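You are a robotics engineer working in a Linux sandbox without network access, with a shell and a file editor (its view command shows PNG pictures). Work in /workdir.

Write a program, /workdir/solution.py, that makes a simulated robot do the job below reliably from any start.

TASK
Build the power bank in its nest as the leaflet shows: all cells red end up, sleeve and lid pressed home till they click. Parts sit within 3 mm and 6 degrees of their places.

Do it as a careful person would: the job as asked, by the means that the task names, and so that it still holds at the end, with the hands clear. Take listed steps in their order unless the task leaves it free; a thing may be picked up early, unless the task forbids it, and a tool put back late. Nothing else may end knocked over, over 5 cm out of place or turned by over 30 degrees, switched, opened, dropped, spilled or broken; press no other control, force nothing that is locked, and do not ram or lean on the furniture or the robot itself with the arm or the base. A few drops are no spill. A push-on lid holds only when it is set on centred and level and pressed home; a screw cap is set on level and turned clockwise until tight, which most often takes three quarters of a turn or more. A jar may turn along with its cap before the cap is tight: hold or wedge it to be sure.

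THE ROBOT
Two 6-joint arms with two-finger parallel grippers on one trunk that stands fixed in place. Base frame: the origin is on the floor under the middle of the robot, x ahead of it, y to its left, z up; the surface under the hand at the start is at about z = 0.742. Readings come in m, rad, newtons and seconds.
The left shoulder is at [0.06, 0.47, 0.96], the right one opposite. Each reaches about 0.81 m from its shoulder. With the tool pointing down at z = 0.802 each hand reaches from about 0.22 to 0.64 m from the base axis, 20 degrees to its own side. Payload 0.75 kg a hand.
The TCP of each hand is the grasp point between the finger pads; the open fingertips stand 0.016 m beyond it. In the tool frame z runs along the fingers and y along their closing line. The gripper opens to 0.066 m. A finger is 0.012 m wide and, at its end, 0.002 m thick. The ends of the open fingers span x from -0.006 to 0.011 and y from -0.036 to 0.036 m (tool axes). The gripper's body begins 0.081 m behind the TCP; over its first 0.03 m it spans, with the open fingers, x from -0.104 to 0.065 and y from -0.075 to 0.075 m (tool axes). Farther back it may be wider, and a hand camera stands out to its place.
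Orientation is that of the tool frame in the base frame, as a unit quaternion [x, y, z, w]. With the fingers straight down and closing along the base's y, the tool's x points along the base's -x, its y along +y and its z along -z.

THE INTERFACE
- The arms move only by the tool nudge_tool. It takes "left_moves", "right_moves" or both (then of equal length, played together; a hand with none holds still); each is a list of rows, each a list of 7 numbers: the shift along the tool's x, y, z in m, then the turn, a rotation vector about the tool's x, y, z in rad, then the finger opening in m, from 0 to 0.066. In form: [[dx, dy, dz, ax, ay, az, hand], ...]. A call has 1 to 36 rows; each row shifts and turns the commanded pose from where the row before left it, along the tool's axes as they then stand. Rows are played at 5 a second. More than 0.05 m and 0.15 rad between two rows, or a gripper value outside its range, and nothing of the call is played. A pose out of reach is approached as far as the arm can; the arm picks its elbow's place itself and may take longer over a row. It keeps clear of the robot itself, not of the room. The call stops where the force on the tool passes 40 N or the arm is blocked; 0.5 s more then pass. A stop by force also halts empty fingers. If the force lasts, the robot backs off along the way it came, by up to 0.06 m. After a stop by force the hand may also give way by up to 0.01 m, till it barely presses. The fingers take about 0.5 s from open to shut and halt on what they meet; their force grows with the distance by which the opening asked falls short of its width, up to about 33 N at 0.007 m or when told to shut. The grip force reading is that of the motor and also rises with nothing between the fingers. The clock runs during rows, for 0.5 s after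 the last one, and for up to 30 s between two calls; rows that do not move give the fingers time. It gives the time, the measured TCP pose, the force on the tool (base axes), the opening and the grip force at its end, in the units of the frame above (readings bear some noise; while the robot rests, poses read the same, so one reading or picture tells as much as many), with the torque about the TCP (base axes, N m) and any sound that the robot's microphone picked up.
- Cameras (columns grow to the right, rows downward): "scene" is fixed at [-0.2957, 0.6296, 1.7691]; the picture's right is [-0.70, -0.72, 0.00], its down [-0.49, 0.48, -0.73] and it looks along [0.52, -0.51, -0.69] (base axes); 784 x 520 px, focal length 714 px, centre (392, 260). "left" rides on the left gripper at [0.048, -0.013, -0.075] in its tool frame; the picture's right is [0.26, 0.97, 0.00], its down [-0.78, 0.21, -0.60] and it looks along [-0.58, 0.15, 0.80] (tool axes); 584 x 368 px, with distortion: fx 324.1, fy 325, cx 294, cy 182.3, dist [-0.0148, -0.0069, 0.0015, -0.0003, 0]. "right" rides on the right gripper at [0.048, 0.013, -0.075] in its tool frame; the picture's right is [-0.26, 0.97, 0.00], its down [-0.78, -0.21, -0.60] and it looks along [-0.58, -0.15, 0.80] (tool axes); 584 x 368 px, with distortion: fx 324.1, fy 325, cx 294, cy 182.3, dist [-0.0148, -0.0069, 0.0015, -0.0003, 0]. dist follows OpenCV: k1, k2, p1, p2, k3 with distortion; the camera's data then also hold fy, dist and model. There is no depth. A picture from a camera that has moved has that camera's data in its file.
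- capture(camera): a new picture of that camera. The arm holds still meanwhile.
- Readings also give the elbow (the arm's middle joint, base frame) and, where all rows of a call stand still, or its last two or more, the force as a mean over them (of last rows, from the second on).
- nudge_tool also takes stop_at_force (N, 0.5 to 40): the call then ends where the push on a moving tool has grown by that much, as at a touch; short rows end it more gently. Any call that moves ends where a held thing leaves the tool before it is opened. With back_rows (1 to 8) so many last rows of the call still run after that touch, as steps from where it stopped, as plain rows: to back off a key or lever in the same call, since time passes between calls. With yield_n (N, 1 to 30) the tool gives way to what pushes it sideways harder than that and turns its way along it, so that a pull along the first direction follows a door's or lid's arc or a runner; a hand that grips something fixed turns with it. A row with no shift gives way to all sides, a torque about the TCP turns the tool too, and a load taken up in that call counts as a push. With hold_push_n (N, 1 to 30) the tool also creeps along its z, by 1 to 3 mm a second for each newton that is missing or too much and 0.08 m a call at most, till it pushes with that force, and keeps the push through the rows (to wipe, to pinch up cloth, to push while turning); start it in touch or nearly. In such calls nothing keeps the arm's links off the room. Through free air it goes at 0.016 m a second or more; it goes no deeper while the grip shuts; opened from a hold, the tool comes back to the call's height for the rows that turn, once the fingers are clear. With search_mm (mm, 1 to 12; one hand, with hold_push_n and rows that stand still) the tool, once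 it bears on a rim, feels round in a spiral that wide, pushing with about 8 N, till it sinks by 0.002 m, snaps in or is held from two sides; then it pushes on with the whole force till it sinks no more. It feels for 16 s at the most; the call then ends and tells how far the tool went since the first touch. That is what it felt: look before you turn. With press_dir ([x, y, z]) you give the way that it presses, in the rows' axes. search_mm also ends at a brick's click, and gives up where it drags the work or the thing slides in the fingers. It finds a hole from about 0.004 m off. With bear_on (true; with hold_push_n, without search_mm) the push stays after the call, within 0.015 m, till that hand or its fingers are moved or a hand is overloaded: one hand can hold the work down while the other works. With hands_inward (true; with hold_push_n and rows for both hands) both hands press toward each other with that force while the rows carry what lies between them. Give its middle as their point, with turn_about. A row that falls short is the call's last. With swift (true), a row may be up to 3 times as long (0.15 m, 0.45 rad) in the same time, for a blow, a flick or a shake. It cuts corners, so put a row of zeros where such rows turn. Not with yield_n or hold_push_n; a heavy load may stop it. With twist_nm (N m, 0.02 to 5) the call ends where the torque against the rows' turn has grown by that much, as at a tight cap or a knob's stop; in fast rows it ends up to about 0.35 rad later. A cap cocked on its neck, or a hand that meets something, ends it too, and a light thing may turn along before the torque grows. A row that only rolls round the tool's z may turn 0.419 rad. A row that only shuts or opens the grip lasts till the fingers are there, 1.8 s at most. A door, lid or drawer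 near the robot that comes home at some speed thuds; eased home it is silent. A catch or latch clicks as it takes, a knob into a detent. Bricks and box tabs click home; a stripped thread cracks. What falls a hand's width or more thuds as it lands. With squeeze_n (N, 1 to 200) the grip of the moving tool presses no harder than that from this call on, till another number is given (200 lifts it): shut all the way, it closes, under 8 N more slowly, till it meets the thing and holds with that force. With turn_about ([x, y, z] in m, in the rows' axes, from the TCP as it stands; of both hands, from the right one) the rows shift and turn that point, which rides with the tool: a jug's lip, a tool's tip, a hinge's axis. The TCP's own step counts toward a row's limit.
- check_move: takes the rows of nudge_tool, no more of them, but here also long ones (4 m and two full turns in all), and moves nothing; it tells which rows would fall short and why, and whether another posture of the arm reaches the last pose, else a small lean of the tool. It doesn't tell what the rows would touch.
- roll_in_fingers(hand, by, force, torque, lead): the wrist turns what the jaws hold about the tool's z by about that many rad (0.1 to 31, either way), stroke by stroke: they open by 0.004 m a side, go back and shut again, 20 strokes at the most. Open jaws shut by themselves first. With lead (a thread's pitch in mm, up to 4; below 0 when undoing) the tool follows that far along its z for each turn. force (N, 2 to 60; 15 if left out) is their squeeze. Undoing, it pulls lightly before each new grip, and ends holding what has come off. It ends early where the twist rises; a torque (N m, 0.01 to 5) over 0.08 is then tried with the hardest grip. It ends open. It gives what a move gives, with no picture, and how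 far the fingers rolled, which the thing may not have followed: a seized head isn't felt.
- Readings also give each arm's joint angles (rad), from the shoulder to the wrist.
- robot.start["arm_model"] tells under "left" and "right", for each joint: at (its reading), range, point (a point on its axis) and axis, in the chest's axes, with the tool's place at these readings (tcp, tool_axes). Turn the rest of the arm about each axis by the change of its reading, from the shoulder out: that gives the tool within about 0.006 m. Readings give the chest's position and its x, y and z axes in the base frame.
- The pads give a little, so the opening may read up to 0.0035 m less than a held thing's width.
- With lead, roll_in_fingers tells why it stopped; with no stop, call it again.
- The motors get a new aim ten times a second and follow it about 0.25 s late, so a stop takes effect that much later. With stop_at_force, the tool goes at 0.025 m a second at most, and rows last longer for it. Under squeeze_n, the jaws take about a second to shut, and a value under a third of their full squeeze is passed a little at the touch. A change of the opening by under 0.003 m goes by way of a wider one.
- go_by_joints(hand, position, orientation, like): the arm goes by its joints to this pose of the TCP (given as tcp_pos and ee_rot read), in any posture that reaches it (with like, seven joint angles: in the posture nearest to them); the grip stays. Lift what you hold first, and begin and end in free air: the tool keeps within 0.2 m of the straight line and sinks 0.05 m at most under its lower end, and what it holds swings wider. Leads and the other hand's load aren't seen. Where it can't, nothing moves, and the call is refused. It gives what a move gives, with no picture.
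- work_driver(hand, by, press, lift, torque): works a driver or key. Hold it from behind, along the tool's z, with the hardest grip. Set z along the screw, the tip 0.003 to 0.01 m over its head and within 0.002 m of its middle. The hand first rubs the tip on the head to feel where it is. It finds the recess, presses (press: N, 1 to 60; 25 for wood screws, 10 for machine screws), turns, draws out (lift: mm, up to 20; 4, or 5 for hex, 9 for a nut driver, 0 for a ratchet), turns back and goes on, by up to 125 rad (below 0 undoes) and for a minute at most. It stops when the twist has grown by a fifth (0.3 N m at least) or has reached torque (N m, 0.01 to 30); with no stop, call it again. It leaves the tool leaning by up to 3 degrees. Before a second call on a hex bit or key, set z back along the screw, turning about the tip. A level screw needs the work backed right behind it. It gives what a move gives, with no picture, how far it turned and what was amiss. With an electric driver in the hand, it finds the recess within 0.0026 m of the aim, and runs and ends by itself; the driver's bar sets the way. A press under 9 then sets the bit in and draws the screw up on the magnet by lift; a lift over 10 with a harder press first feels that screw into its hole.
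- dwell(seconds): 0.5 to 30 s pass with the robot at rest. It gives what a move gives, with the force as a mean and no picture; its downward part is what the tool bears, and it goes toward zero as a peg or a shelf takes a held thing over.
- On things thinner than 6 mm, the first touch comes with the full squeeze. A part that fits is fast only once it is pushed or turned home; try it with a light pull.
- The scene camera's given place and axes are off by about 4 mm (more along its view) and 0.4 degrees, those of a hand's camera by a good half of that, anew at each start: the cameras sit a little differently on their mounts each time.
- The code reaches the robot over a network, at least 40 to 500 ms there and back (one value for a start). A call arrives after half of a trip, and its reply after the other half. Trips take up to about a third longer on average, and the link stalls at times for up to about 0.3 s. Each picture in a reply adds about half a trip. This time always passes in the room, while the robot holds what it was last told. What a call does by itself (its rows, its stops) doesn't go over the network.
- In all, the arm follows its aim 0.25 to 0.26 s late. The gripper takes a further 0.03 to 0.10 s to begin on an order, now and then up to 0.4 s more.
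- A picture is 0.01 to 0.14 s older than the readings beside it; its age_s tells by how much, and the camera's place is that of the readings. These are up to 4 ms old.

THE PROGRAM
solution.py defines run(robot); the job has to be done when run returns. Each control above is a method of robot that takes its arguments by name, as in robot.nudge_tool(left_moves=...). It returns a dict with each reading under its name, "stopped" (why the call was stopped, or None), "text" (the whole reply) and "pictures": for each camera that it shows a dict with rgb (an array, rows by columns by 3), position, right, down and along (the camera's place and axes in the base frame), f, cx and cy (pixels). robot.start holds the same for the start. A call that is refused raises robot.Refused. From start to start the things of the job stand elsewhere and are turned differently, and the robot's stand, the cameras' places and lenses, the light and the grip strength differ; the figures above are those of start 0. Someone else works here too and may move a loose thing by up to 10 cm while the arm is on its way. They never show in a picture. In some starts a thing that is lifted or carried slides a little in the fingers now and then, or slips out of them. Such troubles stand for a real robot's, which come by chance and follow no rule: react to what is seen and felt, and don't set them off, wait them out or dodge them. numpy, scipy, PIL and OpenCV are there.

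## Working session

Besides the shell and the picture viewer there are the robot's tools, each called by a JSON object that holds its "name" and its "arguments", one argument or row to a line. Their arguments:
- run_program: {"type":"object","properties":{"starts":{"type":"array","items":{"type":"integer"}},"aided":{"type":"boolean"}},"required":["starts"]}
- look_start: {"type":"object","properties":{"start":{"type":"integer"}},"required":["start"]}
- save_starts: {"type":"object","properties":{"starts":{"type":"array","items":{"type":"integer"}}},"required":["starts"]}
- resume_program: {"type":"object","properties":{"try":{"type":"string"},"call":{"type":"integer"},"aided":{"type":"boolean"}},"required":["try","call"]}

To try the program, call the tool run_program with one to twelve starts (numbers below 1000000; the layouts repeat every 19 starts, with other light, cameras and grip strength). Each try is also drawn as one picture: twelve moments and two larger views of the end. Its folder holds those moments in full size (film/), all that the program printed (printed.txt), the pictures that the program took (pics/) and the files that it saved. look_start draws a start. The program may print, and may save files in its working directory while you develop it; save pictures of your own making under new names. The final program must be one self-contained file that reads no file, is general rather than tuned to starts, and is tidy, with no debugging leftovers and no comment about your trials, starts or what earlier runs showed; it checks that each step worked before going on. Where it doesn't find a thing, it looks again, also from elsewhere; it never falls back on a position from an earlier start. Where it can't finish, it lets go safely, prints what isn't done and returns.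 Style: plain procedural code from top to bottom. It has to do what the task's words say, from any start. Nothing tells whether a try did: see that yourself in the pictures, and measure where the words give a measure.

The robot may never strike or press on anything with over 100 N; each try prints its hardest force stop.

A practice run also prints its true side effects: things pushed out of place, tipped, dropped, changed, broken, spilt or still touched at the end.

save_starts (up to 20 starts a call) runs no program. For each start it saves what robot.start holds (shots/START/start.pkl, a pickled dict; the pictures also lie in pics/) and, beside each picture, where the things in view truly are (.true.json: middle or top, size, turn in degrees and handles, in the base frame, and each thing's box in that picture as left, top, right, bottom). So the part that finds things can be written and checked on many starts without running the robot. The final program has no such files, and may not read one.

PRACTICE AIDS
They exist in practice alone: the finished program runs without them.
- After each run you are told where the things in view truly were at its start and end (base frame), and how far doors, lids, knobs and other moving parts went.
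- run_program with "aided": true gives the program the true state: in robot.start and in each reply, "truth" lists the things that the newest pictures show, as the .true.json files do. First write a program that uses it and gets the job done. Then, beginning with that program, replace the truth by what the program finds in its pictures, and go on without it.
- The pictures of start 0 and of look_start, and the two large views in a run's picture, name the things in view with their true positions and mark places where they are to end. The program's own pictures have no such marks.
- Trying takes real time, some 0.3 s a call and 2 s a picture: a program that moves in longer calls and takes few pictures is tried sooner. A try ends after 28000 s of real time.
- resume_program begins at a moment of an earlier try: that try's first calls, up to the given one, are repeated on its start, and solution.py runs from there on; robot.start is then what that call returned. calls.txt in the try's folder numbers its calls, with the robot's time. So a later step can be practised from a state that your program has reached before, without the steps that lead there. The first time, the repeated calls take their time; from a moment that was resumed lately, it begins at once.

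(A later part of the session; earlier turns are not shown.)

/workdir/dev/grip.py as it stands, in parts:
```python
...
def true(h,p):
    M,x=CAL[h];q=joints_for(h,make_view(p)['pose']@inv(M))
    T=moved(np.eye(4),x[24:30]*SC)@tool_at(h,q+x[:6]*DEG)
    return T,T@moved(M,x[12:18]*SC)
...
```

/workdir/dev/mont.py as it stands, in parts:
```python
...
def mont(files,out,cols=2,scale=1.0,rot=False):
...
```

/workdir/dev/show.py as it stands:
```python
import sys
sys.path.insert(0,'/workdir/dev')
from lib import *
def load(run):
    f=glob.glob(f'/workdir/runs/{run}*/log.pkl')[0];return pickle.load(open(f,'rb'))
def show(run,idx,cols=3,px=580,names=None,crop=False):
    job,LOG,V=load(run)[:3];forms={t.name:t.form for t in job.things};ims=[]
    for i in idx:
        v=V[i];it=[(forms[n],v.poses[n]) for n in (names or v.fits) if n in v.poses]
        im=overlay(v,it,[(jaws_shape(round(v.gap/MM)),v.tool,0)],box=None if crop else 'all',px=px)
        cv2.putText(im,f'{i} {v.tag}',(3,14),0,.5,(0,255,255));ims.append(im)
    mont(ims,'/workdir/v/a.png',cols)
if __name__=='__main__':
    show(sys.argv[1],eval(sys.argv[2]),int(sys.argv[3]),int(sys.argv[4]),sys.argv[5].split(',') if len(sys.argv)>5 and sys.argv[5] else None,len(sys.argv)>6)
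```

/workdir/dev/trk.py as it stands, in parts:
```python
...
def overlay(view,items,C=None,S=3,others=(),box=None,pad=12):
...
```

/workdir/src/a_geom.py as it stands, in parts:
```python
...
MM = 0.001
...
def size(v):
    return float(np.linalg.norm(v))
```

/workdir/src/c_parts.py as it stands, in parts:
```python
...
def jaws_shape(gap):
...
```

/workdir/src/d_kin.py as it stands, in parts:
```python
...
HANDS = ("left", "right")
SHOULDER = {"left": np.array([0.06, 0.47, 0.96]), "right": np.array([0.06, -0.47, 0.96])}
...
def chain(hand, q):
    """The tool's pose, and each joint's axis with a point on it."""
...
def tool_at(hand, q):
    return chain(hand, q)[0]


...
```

View /workdir/runs/017_start0/film.png

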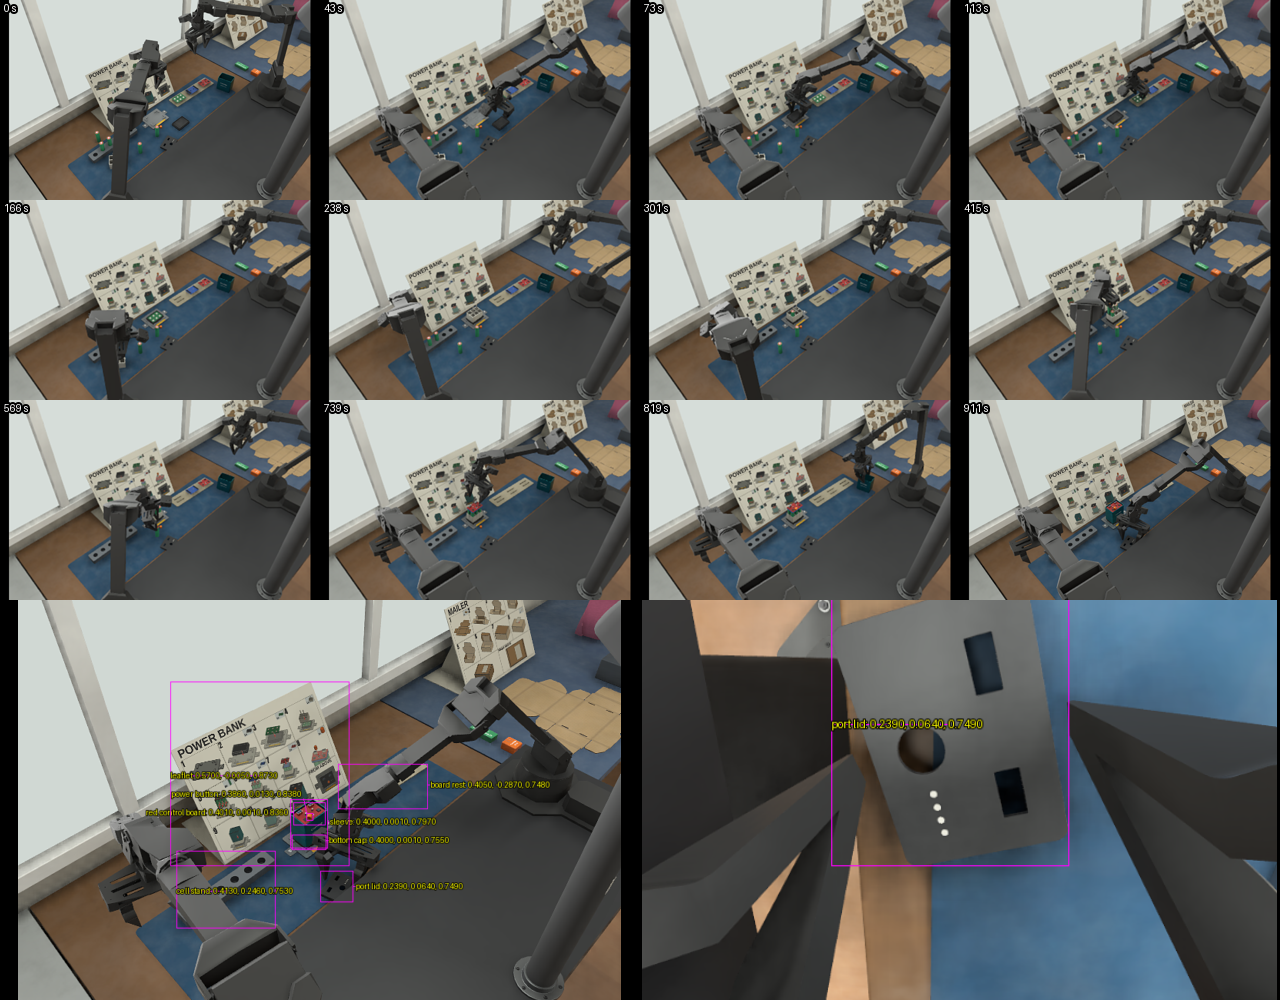

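```bash
cd /workdir; grep -v '^       ' runs/017_start0/printed.txt | cut -c1-170 | sed -n 9,175p
```

```text
== cap right cost 4.0 tilt 8 camup True tip 0.0 0.0 3.2 lift 0.0 final True t 0.5
  look6: cap 0.69/0.9/2.0
  look7: cap 0.76/0.9/0.2
  look8: cap 0.54/0.8/0.6
  held 0.7 -0.3 0.1 -0.1 -1.4 -0.2 gap 0.053
  look9: cap 0.57/0.8/0.3 nest 1.00/0.0/0.0
  look10: cap 0.54/0.8/0.1 nest 0.92/0.2/0.0
  look11: cap 0.57/0.8/0.1 nest 0.87/0.3/0.0
  at -0.5 -0.6 -0.1 -0.2 0.2 0.4 lift 0.0
  look12: nest 0.93/0.6/0.0 cap 0.55/0.8/3.0
  placed -0.6 2.8 -0.8 1.1 0.6 -0.2
== green right cost 4.6 tilt 13 camup True tip 0.0 -0.0 -0.5 lift 0.012 final True t 0.5
  look13: green 0.95/1.0/0.8
  look14: green 0.92/1.0/0.1
  look15: green 0.88/0.9/1.0
  held 0.1 -0.1 -0.2 0.2 -0.5 0.1 gap 0.0446
  look16: green 0.79/0.9/2.7 nest 0.99/0.2/0.1 cap 0.77/0.0/0.2
  look17: green 0.89/0.9/0.4 nest 0.91/0.4/0.0 cap 0.51/0.1/0.5
  look18: green 0.87/0.9/0.1 nest 0.90/0.4/0.0 cap 0.42/0.3/0.0
  at -1.0 -1.3 10.7 -1.0 0.6 -0.1 lift 0.012
  look19: nest 0.87/0.7/0.1 cap 0.51/0.8/0.7 green 0.97/0.9/2.3
  placed 0.0 -2.8 0.7 -1.4 -0.8 0.1
== cage left cost 2.6 tilt 11 camup True tip 0.0 -0.0 19.0 lift 0.0 final True t 0.2
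  look20: cage 0.93/1.0/1.8
  look21: cage 0.94/1.0/0.3
  look22: cage 0.92/0.9/1.7
  held -2.4 0.2 -0.4 0.0 0.3 -0.4 gap 0.0449
  look23: cage 0.93/0.9/0.1 nest 0.99/0.1/0.3 cap 0.66/0.1/0.3 green 0.96/0.2/0.3
  look24: cage 0.92/0.9/0.1 nest 0.99/0.1/0.1 green 0.94/0.2/0.1
  look25: cage 0.92/0.9/0.0 nest 0.98/0.1/0.0 green 0.99/0.1/0.1
  at -0.8 -0.4 3.4 -0.2 -0.1 -0.4 lift 0.0
  look26: nest 0.84/0.4/0.3 cap 0.74/0.1/0.3 green 0.87/0.3/0.5 cage 0.96/1.0/3.7
  placed 0.2 0.8 3.5 2.6 -0.8 -0.2
== cell0 left cost 3.5 tilt 8 camup True tip 0.3 -0.6 52.1 lift 0.01 final True t 0.4
  look27: cell0 0.88/1.0/1.7
  look28: cell0 0.86/1.0/0.8
  look29: cell0 0.84/0.8/1.3
  held -0.1 0.5 -1.4 -0.2 -0.5 -0.2 gap 0.0172
  look30: cell0 0.78/0.8/0.4 nest 0.82/0.4/0.1 green 0.85/0.4/0.1 cage 0.91/0.7/0.5
  look31: cell0 0.76/0.8/0.1 nest 0.70/0.4/0.0 green 0.86/0.4/0.1 cage 0.91/0.7/0.1
  look32: cell0 0.72/0.8/0.1 nest 0.76/0.3/0.0 green 0.86/0.4/0.0 cage 0.92/0.7/0.1
  at -0.5 0.3 8.7 0.2 0.2 -0.2 lift 0.01
  look33: nest 0.81/0.5/0.0 cap 0.40/0.0/0.0 green 0.87/0.3/0.0 cage 0.91/0.7/0.1 cell0 0.77/0.8/3.0
  placed 0.2 -0.7 -2.9 -2.3 0.4 0.0
== cell1 left cost 4.2 tilt 18 camup True tip 0.7 -1.2 52.2 lift 0.01 final True t 0.6
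  look34: cell1 0.87/0.8/1.9
  look35: cell1 0.75/0.8/0.3
  look36: cell1 0.86/0.8/2.1
  held 1.4 0.1 -3.1 0.2 -0.5 -0.3 gap 0.0172
  look37: cell1 0.76/0.8/0.3 nest 0.84/0.4/0.1 cap 0.46/0.1/0.1 cage 0.89/0.2/0.1 cell0 0.90/0.2/0.1
  look38: cell1 0.74/0.8/0.2 nest 0.84/0.4/0.0 cap 0.28/0.1/0.0 cage 0.88/0.2/0.0 cell0 0.73/0.3/0.2
  look39: cell1 0.75/0.8/0.1 nest 0.84/0.4/0.0 cap 0.25/0.1/0.0 cage 0.89/0.2/0.1 cell0 0.72/0.2/0.0
  at -0.4 -0.1 9.2 0.2 0.1 -0.5 lift 0.01
  look40: nest 0.81/0.7/0.0 cap 0.36/0.2/0.0 green 0.83/0.2/0.1 cage 0.87/0.9/0.0 cell0 0.73/0.7/0.3 cell1 0.67/0.9/2.8
  placed -0.7 -0.3 -2.7 -2.0 0.9 0.1
== cell2 left cost 4.9 tilt 7 camup True tip -0.2 -0.7 52.1 lift 0.014 final True t 1.2
  look41: cell2 0.88/0.8/1.4
  look42: cell2 0.71/0.8/0.8
  look43: cell2 0.82/0.8/1.6
  held 1.4 0.2 -1.6 0.1 -0.4 -0.4 gap 0.0172
  look44: cell2 0.80/0.8/0.2 nest 0.77/0.3/0.0 cap 0.34/0.1/0.0 green 0.91/0.3/0.0 cage 0.85/0.5/0.1 cell0 0.73/0.5/0.3
  look45: cell2 0.80/0.8/0.0 nest 0.74/0.3/0.0 cap 0.32/0.1/0.0 green 0.95/0.2/0.0 cage 0.88/0.5/0.0 cell0 0.79/0.5/0.1
  look46: cell2 0.77/0.8/0.0 nest 0.73/0.2/0.0 cap 0.35/0.1/0.0 green 0.92/0.2/0.1 cage 0.84/0.5/0.0 cell0 0.77/0.5/0.1
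  at 0.1 0.0 18.5 0.3 0.3 -0.5 lift 0.018000000000000002
  look47: nest 0.83/0.4/0.0 cap 0.26/0.2/0.0 green 0.98/0.1/0.0 cage 0.79/0.5/0.0 cell0 0.81/0.7/0.1 cell2 0.77/0.8/3.6
  placed 0.2 -0.2 -3.6 -1.9 -0.0 0.0
== cell3 left cost 5.6 tilt 20 camup True tip 1.2 0.7 52.2 lift 0.01 final True t 1.6
  look48: cell3 0.79/0.8/1.1
  look49: cell3 0.83/0.8/0.5
  look50: cell3 0.79/0.7/0.8
  held -0.2 -0.0 -1.8 0.4 0.5 -0.3 gap 0.0172
  look51: cell3 0.85/0.8/0.1 nest 0.90/0.4/0.1 green 0.99/0.1/0.1 cage 0.86/0.6/0.1 cell0 0.65/0.8/0.3 cell1 0.73/0.9/1.3 cell2 0.72/0.9/0.3
  look52: cell3 0.86/0.8/0.1 nest 0.88/0.3/0.0 green 0.99/0.1/0.1 cage 0.85/0.6/0.1 cell0 0.72/0.6/0.2 cell1 0.73/0.9/1.2 cell2 0.79/0.9/0.2
  look53: cell3 0.87/0.7/0.0 nest 0.87/0.3/0.0 green 0.97/0.1/0.0 cage 0.88/0.6/0.0 cell0 0.82/0.4/0.1 cell1 0.76/0.9/0.1 cell2 0.78/0.9/0.2
  at -0.6 0.3 34.0 -0.4 -0.5 -0.5 lift 0.01
  look54: nest 0.83/0.7/0.1 green 0.98/0.2/0.1 cage 0.86/0.7/0.1 cell0 0.70/0.7/0.0 cell1 0.77/0.9/0.1 cell2 0.78/0.9/0.0 cell3 0.83/0.9/4.6
  placed -2.7 -2.1 -3.0 -3.2 2.8 0.2
== cell4 left cost 5.6 tilt 20 camup True tip -0.7 -1.2 52.2 lift 0.014 final True t 1.3
  look55: cell4 0.74/1.0/1.4
  look56: cell4 0.82/1.0/0.6
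  look57: cell4 0.86/0.7/1.9
  held -0.1 0.2 -2.1 0.1 0.3 -0.3 gap 0.0172
  look58: cell4 0.74/0.7/0.5 nest 0.82/0.4/0.0 green 0.97/0.1/0.1 cage 0.80/0.4/0.1 cell1 0.80/1.0/0.1 cell3 0.77/0.9/1.2
  look59: cell4 0.82/0.7/0.1 nest 0.86/0.4/0.0 green 0.97/0.1/0.1 cage 0.81/0.4/0.0 cell0 0.72/0.2/0.1 cell1 0.79/1.0/0.1 cell3 0.78/0.9/0.2
  look60: cell4 0.86/0.7/0.1 nest 0.86/0.3/0.0 green 0.95/0.1/0.1 cage 0.85/0.3/0.1 cell0 0.69/0.3/0.1 cell1 0.78/1.0/0.1 cell3 0.75/1.0/0.1
  at -0.7 -0.6 26.3 0.9 0.2 -1.1 lift 0.026000000000000002
  look61: nest 0.84/0.7/0.0 green 0.99/0.1/0.0 cage 0.77/0.7/0.0 cell0 0.75/0.8/0.1 cell1 0.81/1.0/0.0 cell2 0.70/0.9/0.1 cell3 0.79/1.0/0.2 cell4 0.78/0.9/5.1
  placed 0.3 0.6 -5.0 -1.2 0.1 0.0
== cell5 left cost 6.5 tilt 17 camup False tip -1.3 -0.4 52.2 lift 0.022 final True t 1.9
  look62: cell5 0.76/0.6/0.6
  look63: cell5 0.77/0.8/0.5
  look64: cell5 0.70/0.8/2.8
  held -2.9 1.5 -0.8 -1.3 -0.5 0.4 gap 0.0172
  look65: cell5 0.63/0.8/0.2 nest 0.95/0.0/0.0 cage 0.72/0.2/0.2 cell1 0.60/0.2/0.6 cell3 0.63/0.6/1.7 cell4 0.60/0.1/0.9
  look66: cell5 0.61/0.7/0.8 nest 0.97/0.1/0.0 cage 0.87/0.2/0.1 cell2 0.72/0.2/0.1 cell3 0.57/0.6/0.7 cell4 0.63/0.5/2.2
  look67: cell5 0.58/0.7/0.3 nest 0.97/0.1/0.1 cage 0.83/0.2/0.1 cell2 0.73/0.4/0.2 cell3 0.57/0.5/0.2 cell4 0.55/0.6/0.8
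  at -0.0 0.1 24.5 1.5 1.0 -0.6 lift 0.014
  look68: nest 1.00/0.1/0.1 cage 0.70/0.2/0.1 cell1 0.70/0.5/0.1 cell3 0.65/0.6/0.1 cell4 0.62/0.2/0.1 cell5 0.83/0.5/2.3
  placed -0.5 0.9 -2.1 -0.8 0.3 0.0
== blue right cost 3.1 tilt 15 camup True tip 0.0 -0.0 -2.0 lift 0.0 final True t 0.3
  look69: blue 0.91/1.0/0.5
  look70: blue 0.86/1.0/0.1
  look71: blue 0.75/0.9/0.4
  held -0.3 -0.0 -1.0 -0.5 -0.1 0.2 gap 0.043
  look72: blue 0.81/0.9/0.1 nest 1.00/0.1/0.0
  look73: blue 0.78/0.9/0.0 nest 0.98/0.1/0.0
  look74: blue 0.80/0.9/0.1 nest 0.98/0.1/0.0
  at -0.1 0.4 -0.3 0.1 0.2 0.2 lift 0.0
  look75: nest 0.98/0.4/0.2 cap 0.71/0.1/0.3 cage 0.63/0.2/0.1 blue 0.83/1.0/0.4
  placed 0.3 -0.4 -0.2 -1.7 -0.1 -0.1
== red right cost 3.5 tilt 11 camup True tip 0.0 0.0 -1.8 lift 0.0 final True t 0.2
  look76: red 0.95/1.0/1.0
  look77: red 0.93/1.0/0.1
  look78: red 0.78/0.9/0.6
  held 0.4 -0.0 0.2 -0.1 -0.0 -0.0 gap 0.043
  look79: red 0.85/0.9/0.3 nest 0.96/0.1/0.0 cap 0.95/0.0/0.1
  look80: red 0.84/0.9/0.1 nest 0.94/0.1/0.0 cap 0.77/0.1/0.1
  look81: red 0.82/0.9/0.0 nest 0.90/0.1/0.1 cap 0.60/0.1/0.1 cage 1.00/0.0/0.1
  at 0.2 0.8 -0.8 0.2 -0.1 -0.0 lift 0.0
  look82: nest 0.95/0.4/0.0 cap 0.93/0.0/0.2 cage 0.94/0.1/0.0 red 0.89/0.9/1.1
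  placed -0.9 -0.1 -0.7 -1.7 0.2 -0.1
== button left cost 3.1 tilt 15 camup False tip -0.0 0.0 5.4 lift 0.0 final True t 1.1
  look83: button 0.83/1.0/3.1
  look84: button 0.69/1.0/1.3
  look85: button 0.85/0.5/1.8
  held -1.1 0.6 0.2 0.2 -2.8 -0.0 gap 0.0111
  look86: button 0.79/0.4/0.6 nest 0.87/0.1/0.0 cage 0.74/0.1/0.0 red 0.94/0.7/0.2
  look87: button 0.77/0.5/0.2 nest 0.93/0.2/0.0 cap 0.29/0.1/0.0 cage 0.74/0.2/0.1 cell2 0.84/0.1/0.1 blue 0.23/0.1/0.0 red 0.88/0.6/0.1
  look88: button 0.76/0.5/0.1 nest 0.94/0.2/0.0 cap 0.30/0.1/0.0 cage 0.74/0.3/0.0 cell0 0.92/0.1/0.1 cell2 0.93/0.1/0.0 blue 0.24/0.1/0.0 red 0.90/0.5/0.0
  at 0.3 -1.1 0.6 -0.5 -0.2 -0.3 lift 0.0
  look89: nest 0.86/0.1/0.0 cage 0.79/0.1/0.0 red 0.89/0.7/0.1 button 0.32/0.7/0.1
  placed -0.0 -0.0 0.0 0.0 -0.0 -0.0
== sleeve right cost 2.7 tilt 17 camup True tip 0.0 0.0 56.4 lift 0.0 final True t 0.3
  look90: sleeve 0.94/1.0/1.2
  look91: sleeve 0.84/0.9/0.2
  look92: sleeve 0.64/0.8/0.2
  held 0.9 0.2 -1.0 -0.2 0.3 -0.1 gap 0.053
  look93: sleeve 0.76/0.8/0.2 nest 0.75/0.4/0.0 cap 0.65/0.1/0.1 cage 0.70/0.1/0.0 blue 0.27/0.1/0.0 red 0.87/0.9/0.1 button 0.63/0.7/2.6
  look94: sleeve 0.76/0.8/0.0 nest 0.70/0.3/0.0 cap 0.42/0.2/0.0 cage 0.71/0.1/0.0 blue 0.26/0.1/0.0 red 0.90/0.9/0.0 button 0.50/0.9/0.0
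  look95: sleeve 0.77/0.8/0.0 nest 0.71/0.3/0.0 cap 0.59/0.2/0.1 cage 0.59/0.1/0.0 blue 0.13/0.1/0.0 red 0.87/0.9/0.0 button 0.42/1.0/0.0
  at 0.5 1.1 31.7 -0.2 0.2 0.1 lift 0.0
   push 0.8 0.7 27.1 -0.2 0.2 0.1 -3.5 [1.1, 0.8, 3.6] 
   push 0.7 0.5 21.3 -0.2 0.1 0.1 -4.3 [1.0, 1.2, 3.4] 
   push 0.7 0.6 16.1 -0.2 0.2 0.2 -4.5 [1.3, 3.0, 3.3] 
   push 0.7 0.7 11.0 -0.2 0.2 0.2 -4.6 [-0.5, -0.4, 3.3] 
   push 1.0 1.0 7.3 -0.1 0.1 0.2 -3.3 [3.7, 4.0, 6.0] 
   push 1.5 2.9 6.5 0.3 0.0 0.1 0.9 [1.7, 1.8, 8.7] 
   push 1.7 4.6 6.3 0.7 -0.1 0.3 5.6 [0.8, 1.0, 12.3] 
   push 2.2 6.1 5.7 1.0 -0.2 0.2 10.0 [-1.1, -2.1, 16.1] 
  look96: sleeve 0.54/0.8/0.0 nest 0.00/0.0/0.1 cage 0.74/0.1/0.1 blue 0.66/0.2/2.2 red 0.77/0.9/0.5 button 0.32/1.0/0.5
  look97: nest 0.77/0.1/0.1 cage 0.38/0.1/0.0 blue 0.99/0.1/0.1 red 0.89/0.8/0.1 button 0.30/0.9/0.1 sleeve 0.82/1.0/3.6
  placed 0.2 -1.2 3.4 -0.1 -1.2 -0.1
== lid right cost 3.3 tilt 17 camup True tip 0.0 0.0 6.9 lift 0.0 final True t 0.2
  look98: lid 0.87/1.0/1.4
  look99: lid 0.86/1.0/0.1
Traceback (most recent call last):
  File "solution.py", line 1328, in run
    for n in ('cap','green','cage','cell0','cell1','cell2','cell3','cell4','cell5','blue','red','button','sleeve','lid'): bring(job,B[n])
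  File "solution.py", line 1308, in bring
    pick_up(job,arm,th,leg.grip);print('  held',f1(step_between(inv(leg.grip),th.pose)/SC,1),'gap',arm.gap)
    ~~~~~~~^^^^^^^^^^^^^^^^^^^^^
  File "solution.py", line 1191, in pick_up
    raise Trouble(f"the fingers do not get round the {thing.kind}")
```

```bash
cd /workdir; python dev/show.py 017 "[12,19,26,33,88,89,93,96,97]" 3 500 "" crop
```

```text
(no output)
```

View /workdir/v/a.png

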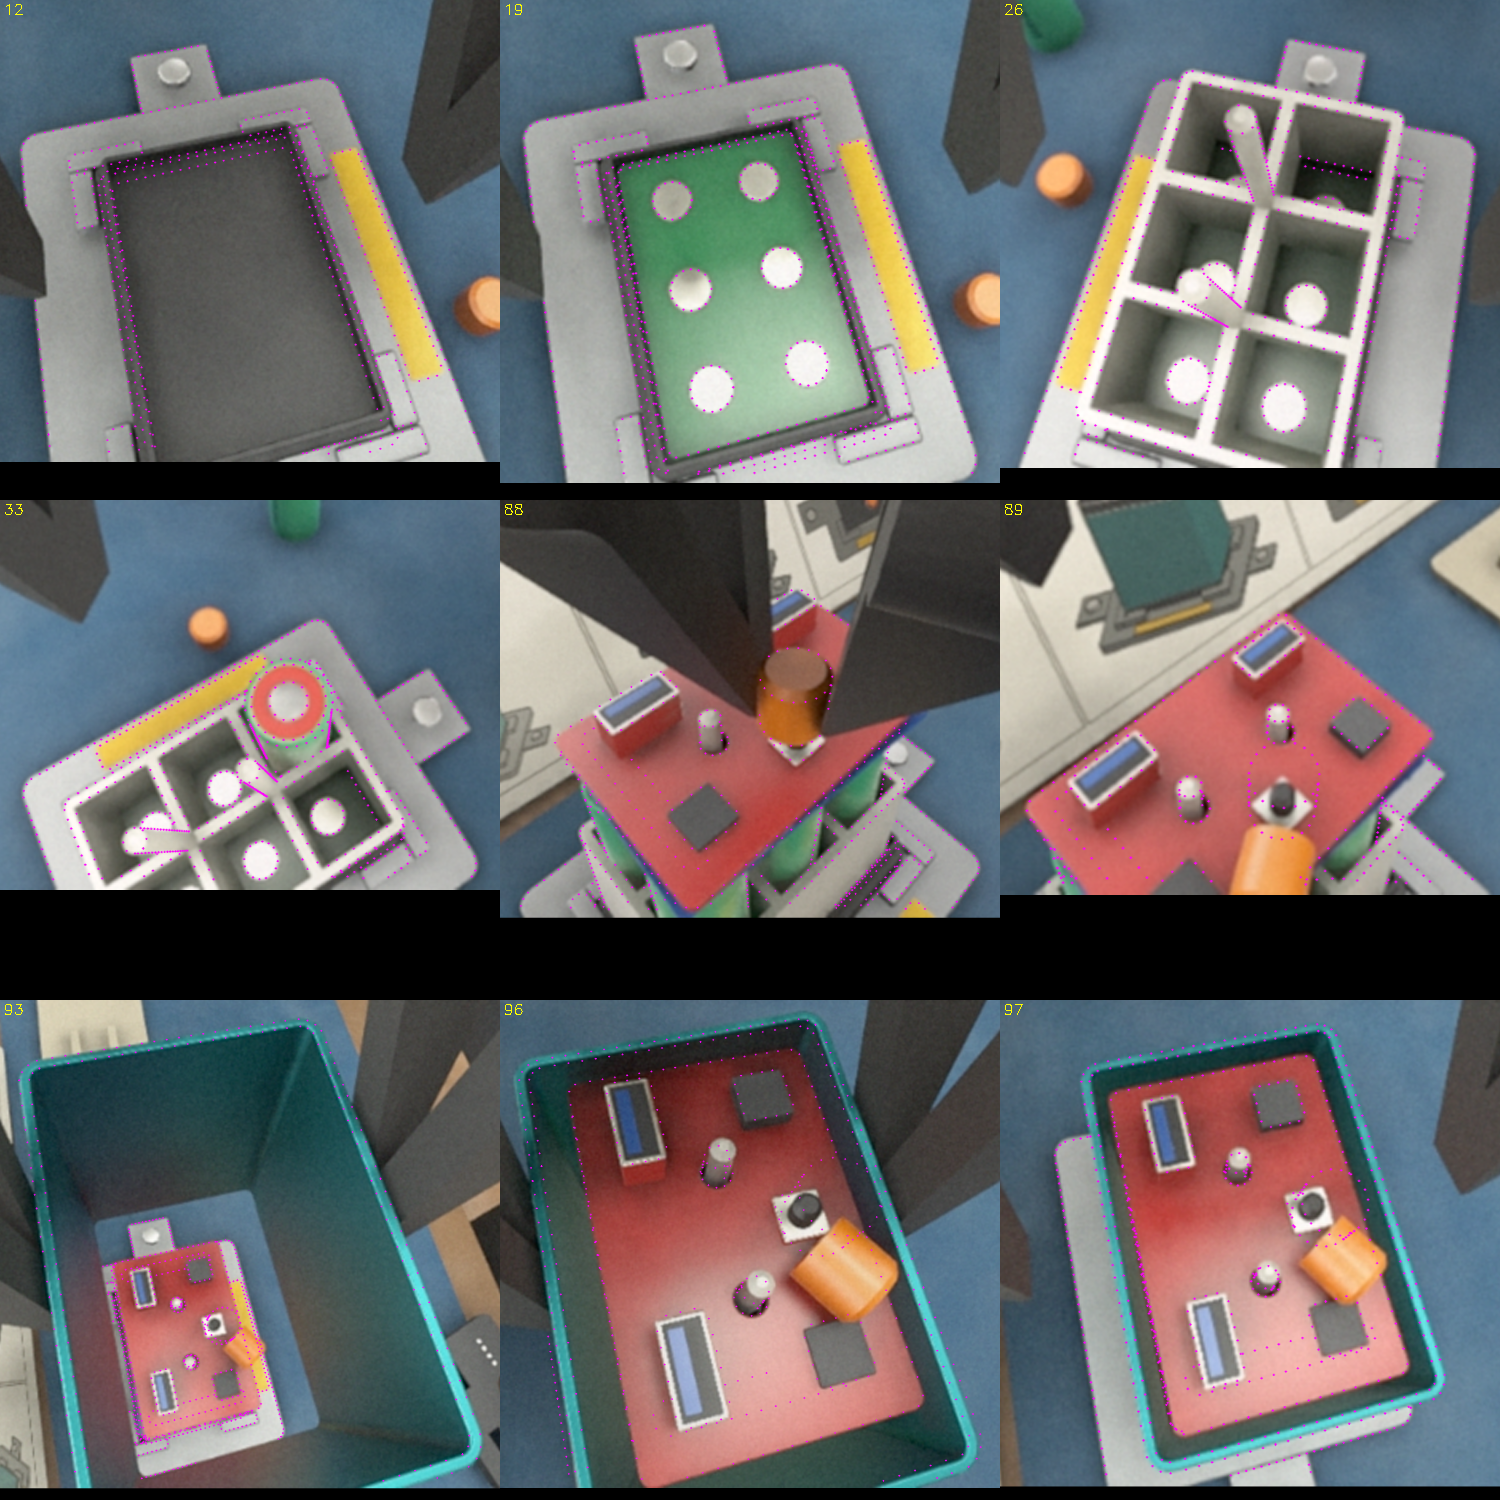

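```bash
cd /workdir; awk '/== button/,/== sleeve/' runs/017_start0/printed.txt | cut -c1-100 | tail -n 28; awk '/== cage/,/== cell0/' runs/017_start0/printed.txt | cut -c1-100 | tail -n 22 | paste - - ; cat > dev/an9.py <<'E'
import sys
sys.path.insert(0,'/workdir/dev')
from show import *
job,LOG,V=load('017')
for h in HANDS:
    L=[l for l in LOG if l[0]==h]
    D=np.array([np.r_[size((chain(h,l[2])[2][3]-SHOULDER[h])[:2]),(l[1]-l[2])*1e3,(tool_at(h,l[2])[2,3]-tool_at(h,l[1])[2,3])*1e3,l[3][2]*1e3] for l in L])
    D=D[D[:,-1]<-8]
    for lo in np.arange(.25,.6,.05):
        d=D[(D[:,0]>=lo)&(D[:,0]<lo+.05)]
        if len(d)>3: print(h,'%.2f'%lo,len(d),'held',np.percentile(d[:,7],[0,10,50,90,100]),'sh',np.percentile(d[:,2],[0,50,90,100]),'el',np.percentile(d[:,3],[0,50,90,100]))
E
python dev/an9.py
```

```text
  look83: button 0.83/1.0/3.1
  look84: button 0.69/1.0/1.3
       0.6 -1.1 -17.1 p 0.0 
       0.2 -1.8 -10.7 p -2.4 
       0.9 -2.8 -4.8 p -2.9 
       0.4 -0.9 -1.9 p -3.3 
       0.3 -0.5 0.3 p -3.1 
  look85: button 0.85/0.5/1.8
  held -1.1 0.6 0.2 0.2 -2.8 -0.0 gap 0.0111
  look86: button 0.79/0.4/0.6 nest 0.87/0.1/0.0 cage 0.74/0.1/0.0 red 0.94/0.7/0.2
  look87: button 0.77/0.5/0.2 nest 0.93/0.2/0.0 cap 0.29/0.1/0.0 cage 0.74/0.2/0.1 cell2 0.84/0.1/0.
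       0.6 -2.4 -17.1 p 0.0 
       0.3 -1.5 -12.7 p -0.6 
       0.2 -1.4 -9.3 p -1.6 
  look88: button 0.76/0.5/0.1 nest 0.94/0.2/0.0 cap 0.30/0.1/0.0 cage 0.74/0.3/0.0 cell0 0.92/0.1/0.
       0.5 -1.8 -9.2 p 0.0 
       -0.3 -0.4 -6.0 p -0.4 
       -0.8 0.7 -5.0 p 1.1 
       -1.7 2.2 -5.0 p 3.6 
       -0.3 0.5 -0.9 p -0.1 
       -0.7 0.9 -0.8 p 2.2 
       -1.3 2.0 -0.7 p 3.9 
       -0.3 1.4 -0.6 p 3.9 
       -0.3 1.1 -0.6 p 4.0 
  at 0.3 -1.1 0.6 -0.5 -0.2 -0.3 lift 0.0
  look89: nest 0.86/0.1/0.0 cage 0.79/0.1/0.0 red 0.89/0.7/0.1 button 0.32/0.7/0.1
  placed -0.0 -0.0 0.0 0.0 -0.0 -0.0
== sleeve right cost 2.7 tilt 17 camup True tip 0.0 0.0 56.4 lift 0.0 final True t 0.3
       -0.1 0.4 -5.1 p 3.7 	       -0.2 0.5 -5.0 p 3.9 
       -0.2 0.6 -5.0 p 4.0 	       -0.2 0.6 -4.9 p 3.9 
       -0.3 0.6 -4.8 p 3.9 	       -0.3 0.6 -4.7 p 3.9 
       -0.1 1.2 -3.5 p 2.8 	       -0.1 1.3 -3.5 p 4.0 
       -0.0 1.4 -3.4 p 3.9 	       0.1 1.3 -3.4 p 4.0 
       0.3 1.1 -3.4 p 4.0 	       0.3 1.1 -3.4 p 4.0 
       0.5 0.8 -3.4 p 4.0 	       0.6 0.7 -3.4 p 4.0 
       0.7 0.5 -3.4 p 4.0 	       0.7 0.3 -3.4 p 4.0 
       0.8 0.4 -3.4 p 4.0 	       0.8 0.4 -3.4 p 4.0 
  at -0.8 -0.4 3.4 -0.2 -0.1 -0.4 lift 0.0	  look26: nest 0.84/0.4/0.3 cap 0.74/0.1/0.3 green 0.87/0.3/0.5 cage 0.96/1.0/3.7
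  placed 0.2 0.8 3.5 2.6 -0.8 -0.2	== cell0 left cost 3.5 tilt 8 camup True tip 0.3 -0.6 52.1 lift 0.01 final True t 0.4
left 0.30 16 held [-1.25 -1.1  -0.9  -0.5  -0.45] sh [-6.68 -4.57 -2.62 -2.03] el [0.93 3.77 5.14 5.38]
left 0.35 4 held [-4.22 -3.87 -3.03 -2.96 -2.93] sh [-10.02  -6.79  -5.08  -4.89] el [-2.98 -1.56 -0.47 -0.32]
left 0.40 13 held [-4.22 -3.88 -2.48 -1.86 -1.27] sh [-9.45 -6.7  -4.49 -0.22] el [-5.9  -0.3   3.76  4.57]
left 0.45 10 held [-6.61 -5.72 -3.98 -2.8  -2.61] sh [-9.76 -6.31 -3.83 -0.49] el [-10.92  -4.07   0.06   0.2 ]
left 0.50 78 held [-10.49  -8.14  -6.07  -4.64  -3.93] sh [-16.33  -9.66  -7.08  -4.14] el [-20.19  -0.13   3.46   9.28]
left 0.55 27 held [-6.77 -6.45 -2.81 -2.62 -2.61] sh [-15.25 -11.63  -6.08  -3.4 ] el [-8.19  7.98 14.35 16.44]
right 0.25 8 held [-0.27 -0.13  0.48  0.65  0.7 ] sh [-2.32 -0.    1.04  1.58] el [-1.59  1.29  2.52  2.54]
right 0.30 6 held [-1.61 -1.56 -1.02 -0.61 -0.61] sh [-3.86 -2.07 -1.07 -1.05] el [-4.28 -1.33  0.23  1.38]
right 0.40 5 held [-2.88 -2.62 -1.44 -1.03 -0.83] sh [-6.05 -3.23 -1.48 -1.42] el [-4.97 -2.98 -0.88 -0.37]
right 0.45 5 held [-3.62 -3.46 -2.9  -1.56 -1.42] sh [-5.1  -4.36 -1.42 -0.23] el [-7.36 -6.77  0.47  3.53]
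right 0.50 62 held [-8.86 -7.95 -5.26 -3.48 -2.75] sh [-15.88  -7.76  -5.29  -3.83] el [-14.17  -0.85   4.62   6.31]
```

```bash
cd /workdir; ls runs/017_start0/pics | head -5; python - <<'E'
import sys
sys.path.insert(0,'/workdir/dev')
from show import *
job,LOG,V=load('017')
ims=[]
for i in (83,84,85,86,87,89):
    v=V[i];im=cv2.resize(v.rgb[::-1,::-1,::-1],None,fx=1.3,fy=1.3,interpolation=cv2.INTER_CUBIC);ims.append(im)
mont(ims,'v/a.png',2)
E
```

```text
000_left.json
000_left.png
000_right.json
000_right.png
000_scene.json
```

View /workdir/v/a.png

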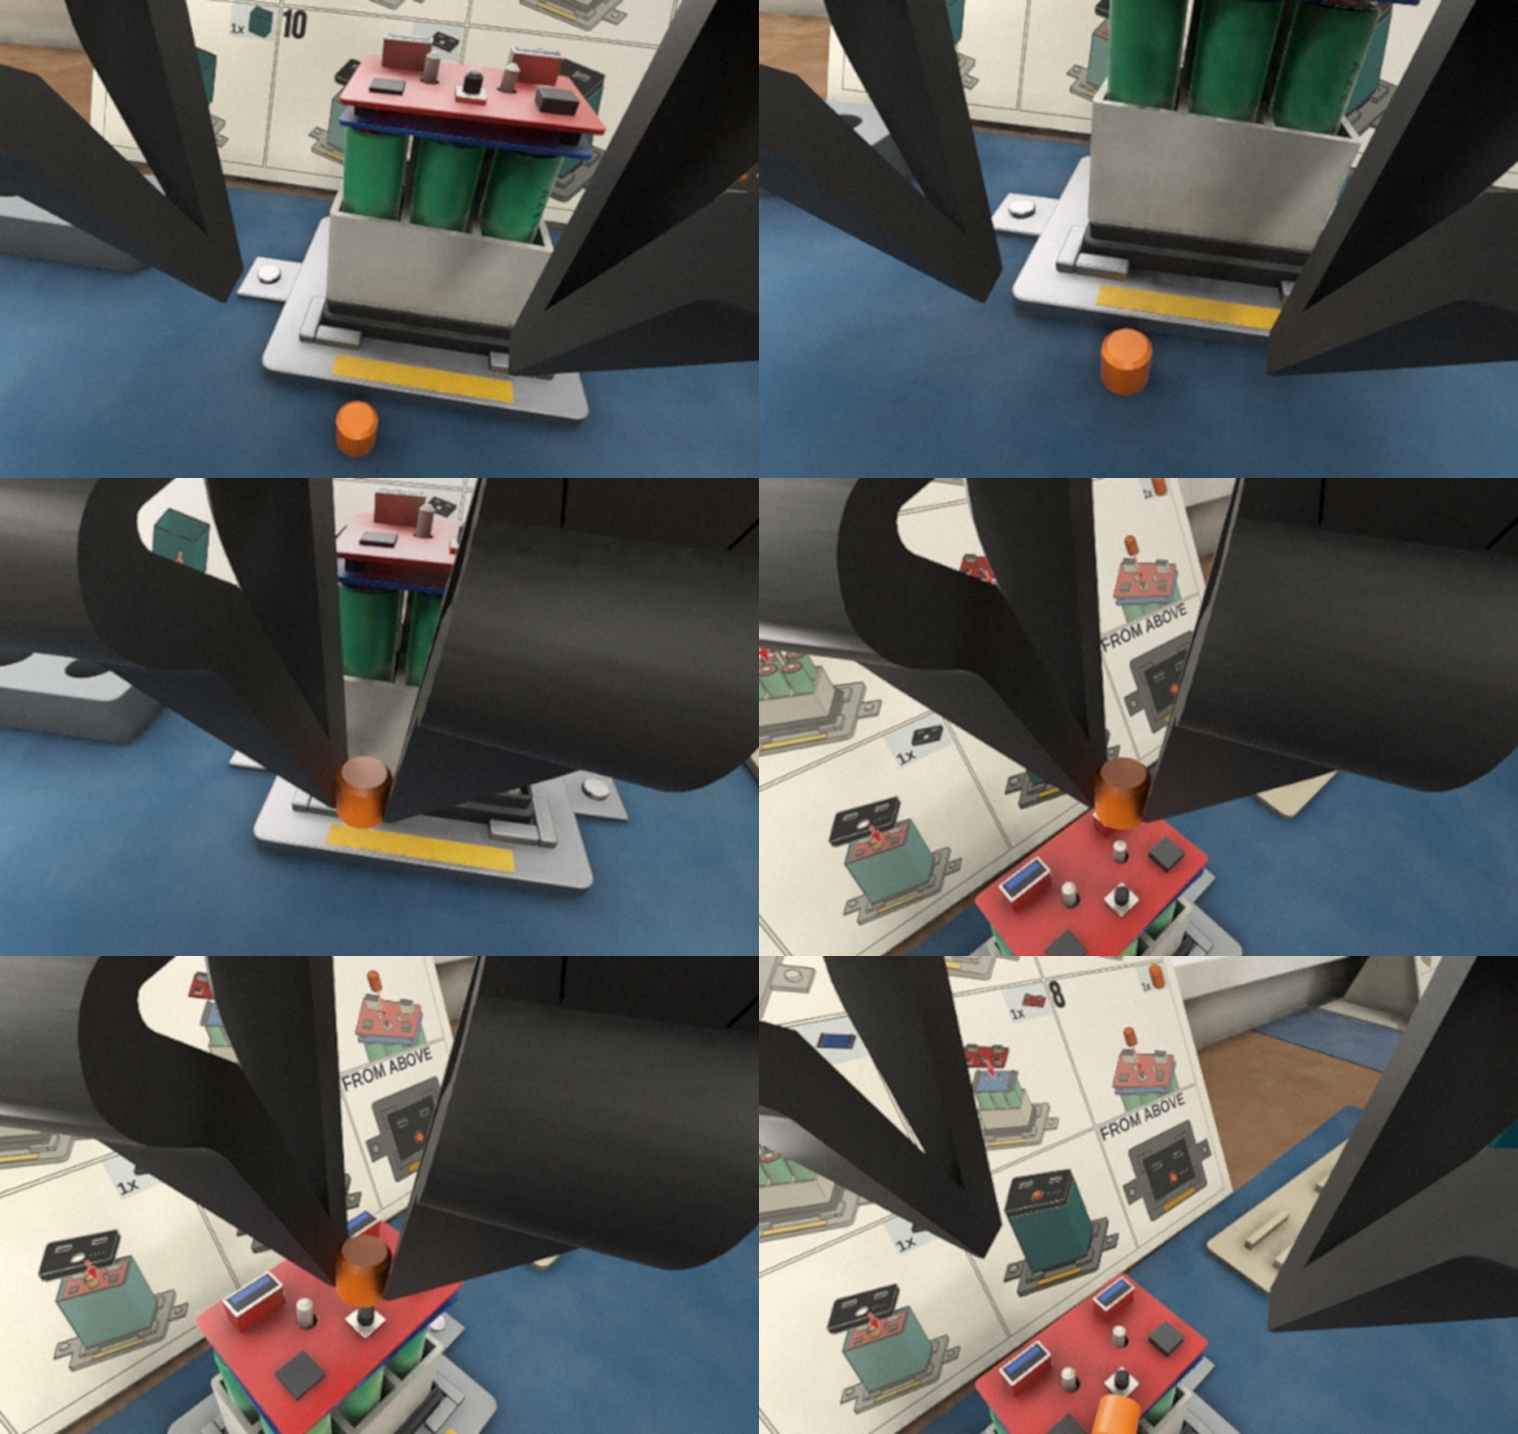

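```bash
cd /workdir; python - <<'E'
import json,glob
seen={}
for f in sorted(glob.glob('shots/*/pics/*scene.true.json'))[:19]:
    d=json.load(open(f));d=d if isinstance(d,list) else d.get('things',d)
    for t in d:
        seen.setdefault(t['name'],[]).append((t.get('size'),t.get('foot_top_z')))
for k,v in seen.items(): print(k,len(v),v[:2])
E
awk '/== cell3/,/== cell4/' runs/017_start0/printed.txt | grep '^      ' | cut -c1-100 | tail -n 21 | paste - - -
python dev/show.py 017 "[28,29,33,50,53,61,84,85,88]" 3 420 "cell0,cell3,button" crop >/dev/null 2>&1; python - <<'E'
import sys
sys.path.insert(0,'/workdir/dev')
from show import *
job,LOG,V=load('017');forms={t.name:t.form for t in job.things};ims=[]
for i,n in ((28,'cell0'),(29,'cell0'),(33,'cell0'),(50,'cell3'),(56,'cell4'),(61,'cell1'),(84,'button'),(85,'button')):
    v=V[i];ims.append(overlay(v,[(forms[n],v.poses[n])],[(jaws_shape(round(v.gap/MM)),v.tool,0)],S=5,px=380))
mont(ims,'v/a.png',4)
E
```

```text
bottom cap 19 [([0.076, 0.054, 0.013], [0.742, 0.755]), ([0.076, 0.054, 0.013], [0.742, 0.755])]
green contact board 19 [([0.068, 0.046, 0.003], [0.755, 0.758]), ([0.068, 0.046, 0.003], [0.755, 0.758])]
cell cage 19 [([0.068, 0.046, 0.08], [0.742, 0.822]), ([0.068, 0.046, 0.08], [0.742, 0.822])]
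cell 114 [([0.018, 0.018, 0.065], [0.74, 0.805]), ([0.018, 0.018, 0.065], [0.747, 0.812])]
blue contact board 19 [([0.066, 0.044, 0.008], [0.755, 0.763]), ([0.066, 0.044, 0.008], [0.755, 0.763])]
red control board 18 [([0.066, 0.044, 0.01], [0.755, 0.765]), ([0.066, 0.044, 0.01], [0.755, 0.765])]
power button 15 [([0.012, 0.012, 0.012], [0.742, 0.753]), ([0.012, 0.012, 0.012], [0.742, 0.753])]
sleeve 19 [([0.076, 0.054, 0.079], [0.742, 0.821]), ([0.076, 0.054, 0.079], [0.742, 0.821])]
port lid 19 [([0.076, 0.054, 0.013], [0.742, 0.755]), ([0.076, 0.054, 0.013], [0.742, 0.755])]
leaflet 10 [([0.42, 0.193, 0.265], [0.74, 1.005]), ([0.42, 0.193, 0.265], [0.74, 1.005])]
cell stand 19 [([0.25, 0.044, 0.023], [0.742, 0.765]), ([0.25, 0.044, 0.023], [0.742, 0.765])]
board rest 14 [([0.29, 0.07, 0.013], [0.742, 0.755]), ([0.29, 0.07, 0.013], [0.742, 0.755])]
       -1.0 -2.1 -39.1 p 0.0 	       -0.5 -0.8 -38.1 p 1.4 	       -0.5 -0.5 -34.5 p 0.3 
       -0.9 -0.0 -34.1 p 2.4 	       -1.4 0.5 -33.9 p 3.7 	       -1.5 0.8 -33.9 p 4.0 
       -1.5 1.1 -33.8 p 3.9 	       -1.3 0.9 -33.9 p 4.1 	       -1.1 0.8 -33.8 p 3.9 
       -0.9 0.7 -33.8 p 4.0 	       -0.3 0.4 -33.8 p 4.0 	       -0.0 0.4 -33.8 p 4.0 
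       0.1 0.3 -33.8 p 4.0 	       0.1 -0.0 -33.9 p 4.1 	       0.2 -0.0 -33.9 p 4.0 
       0.3 -0.2 -33.9 p 4.0 	       0.5 -0.2 -33.9 p 4.0 	       0.6 -0.3 -33.9 p 4.0 
       0.6 -0.3 -34.0 p 4.1 	       0.7 -0.3 -33.9 p 3.9 	       0.6 -0.3 -34.0 p 4.1 
```

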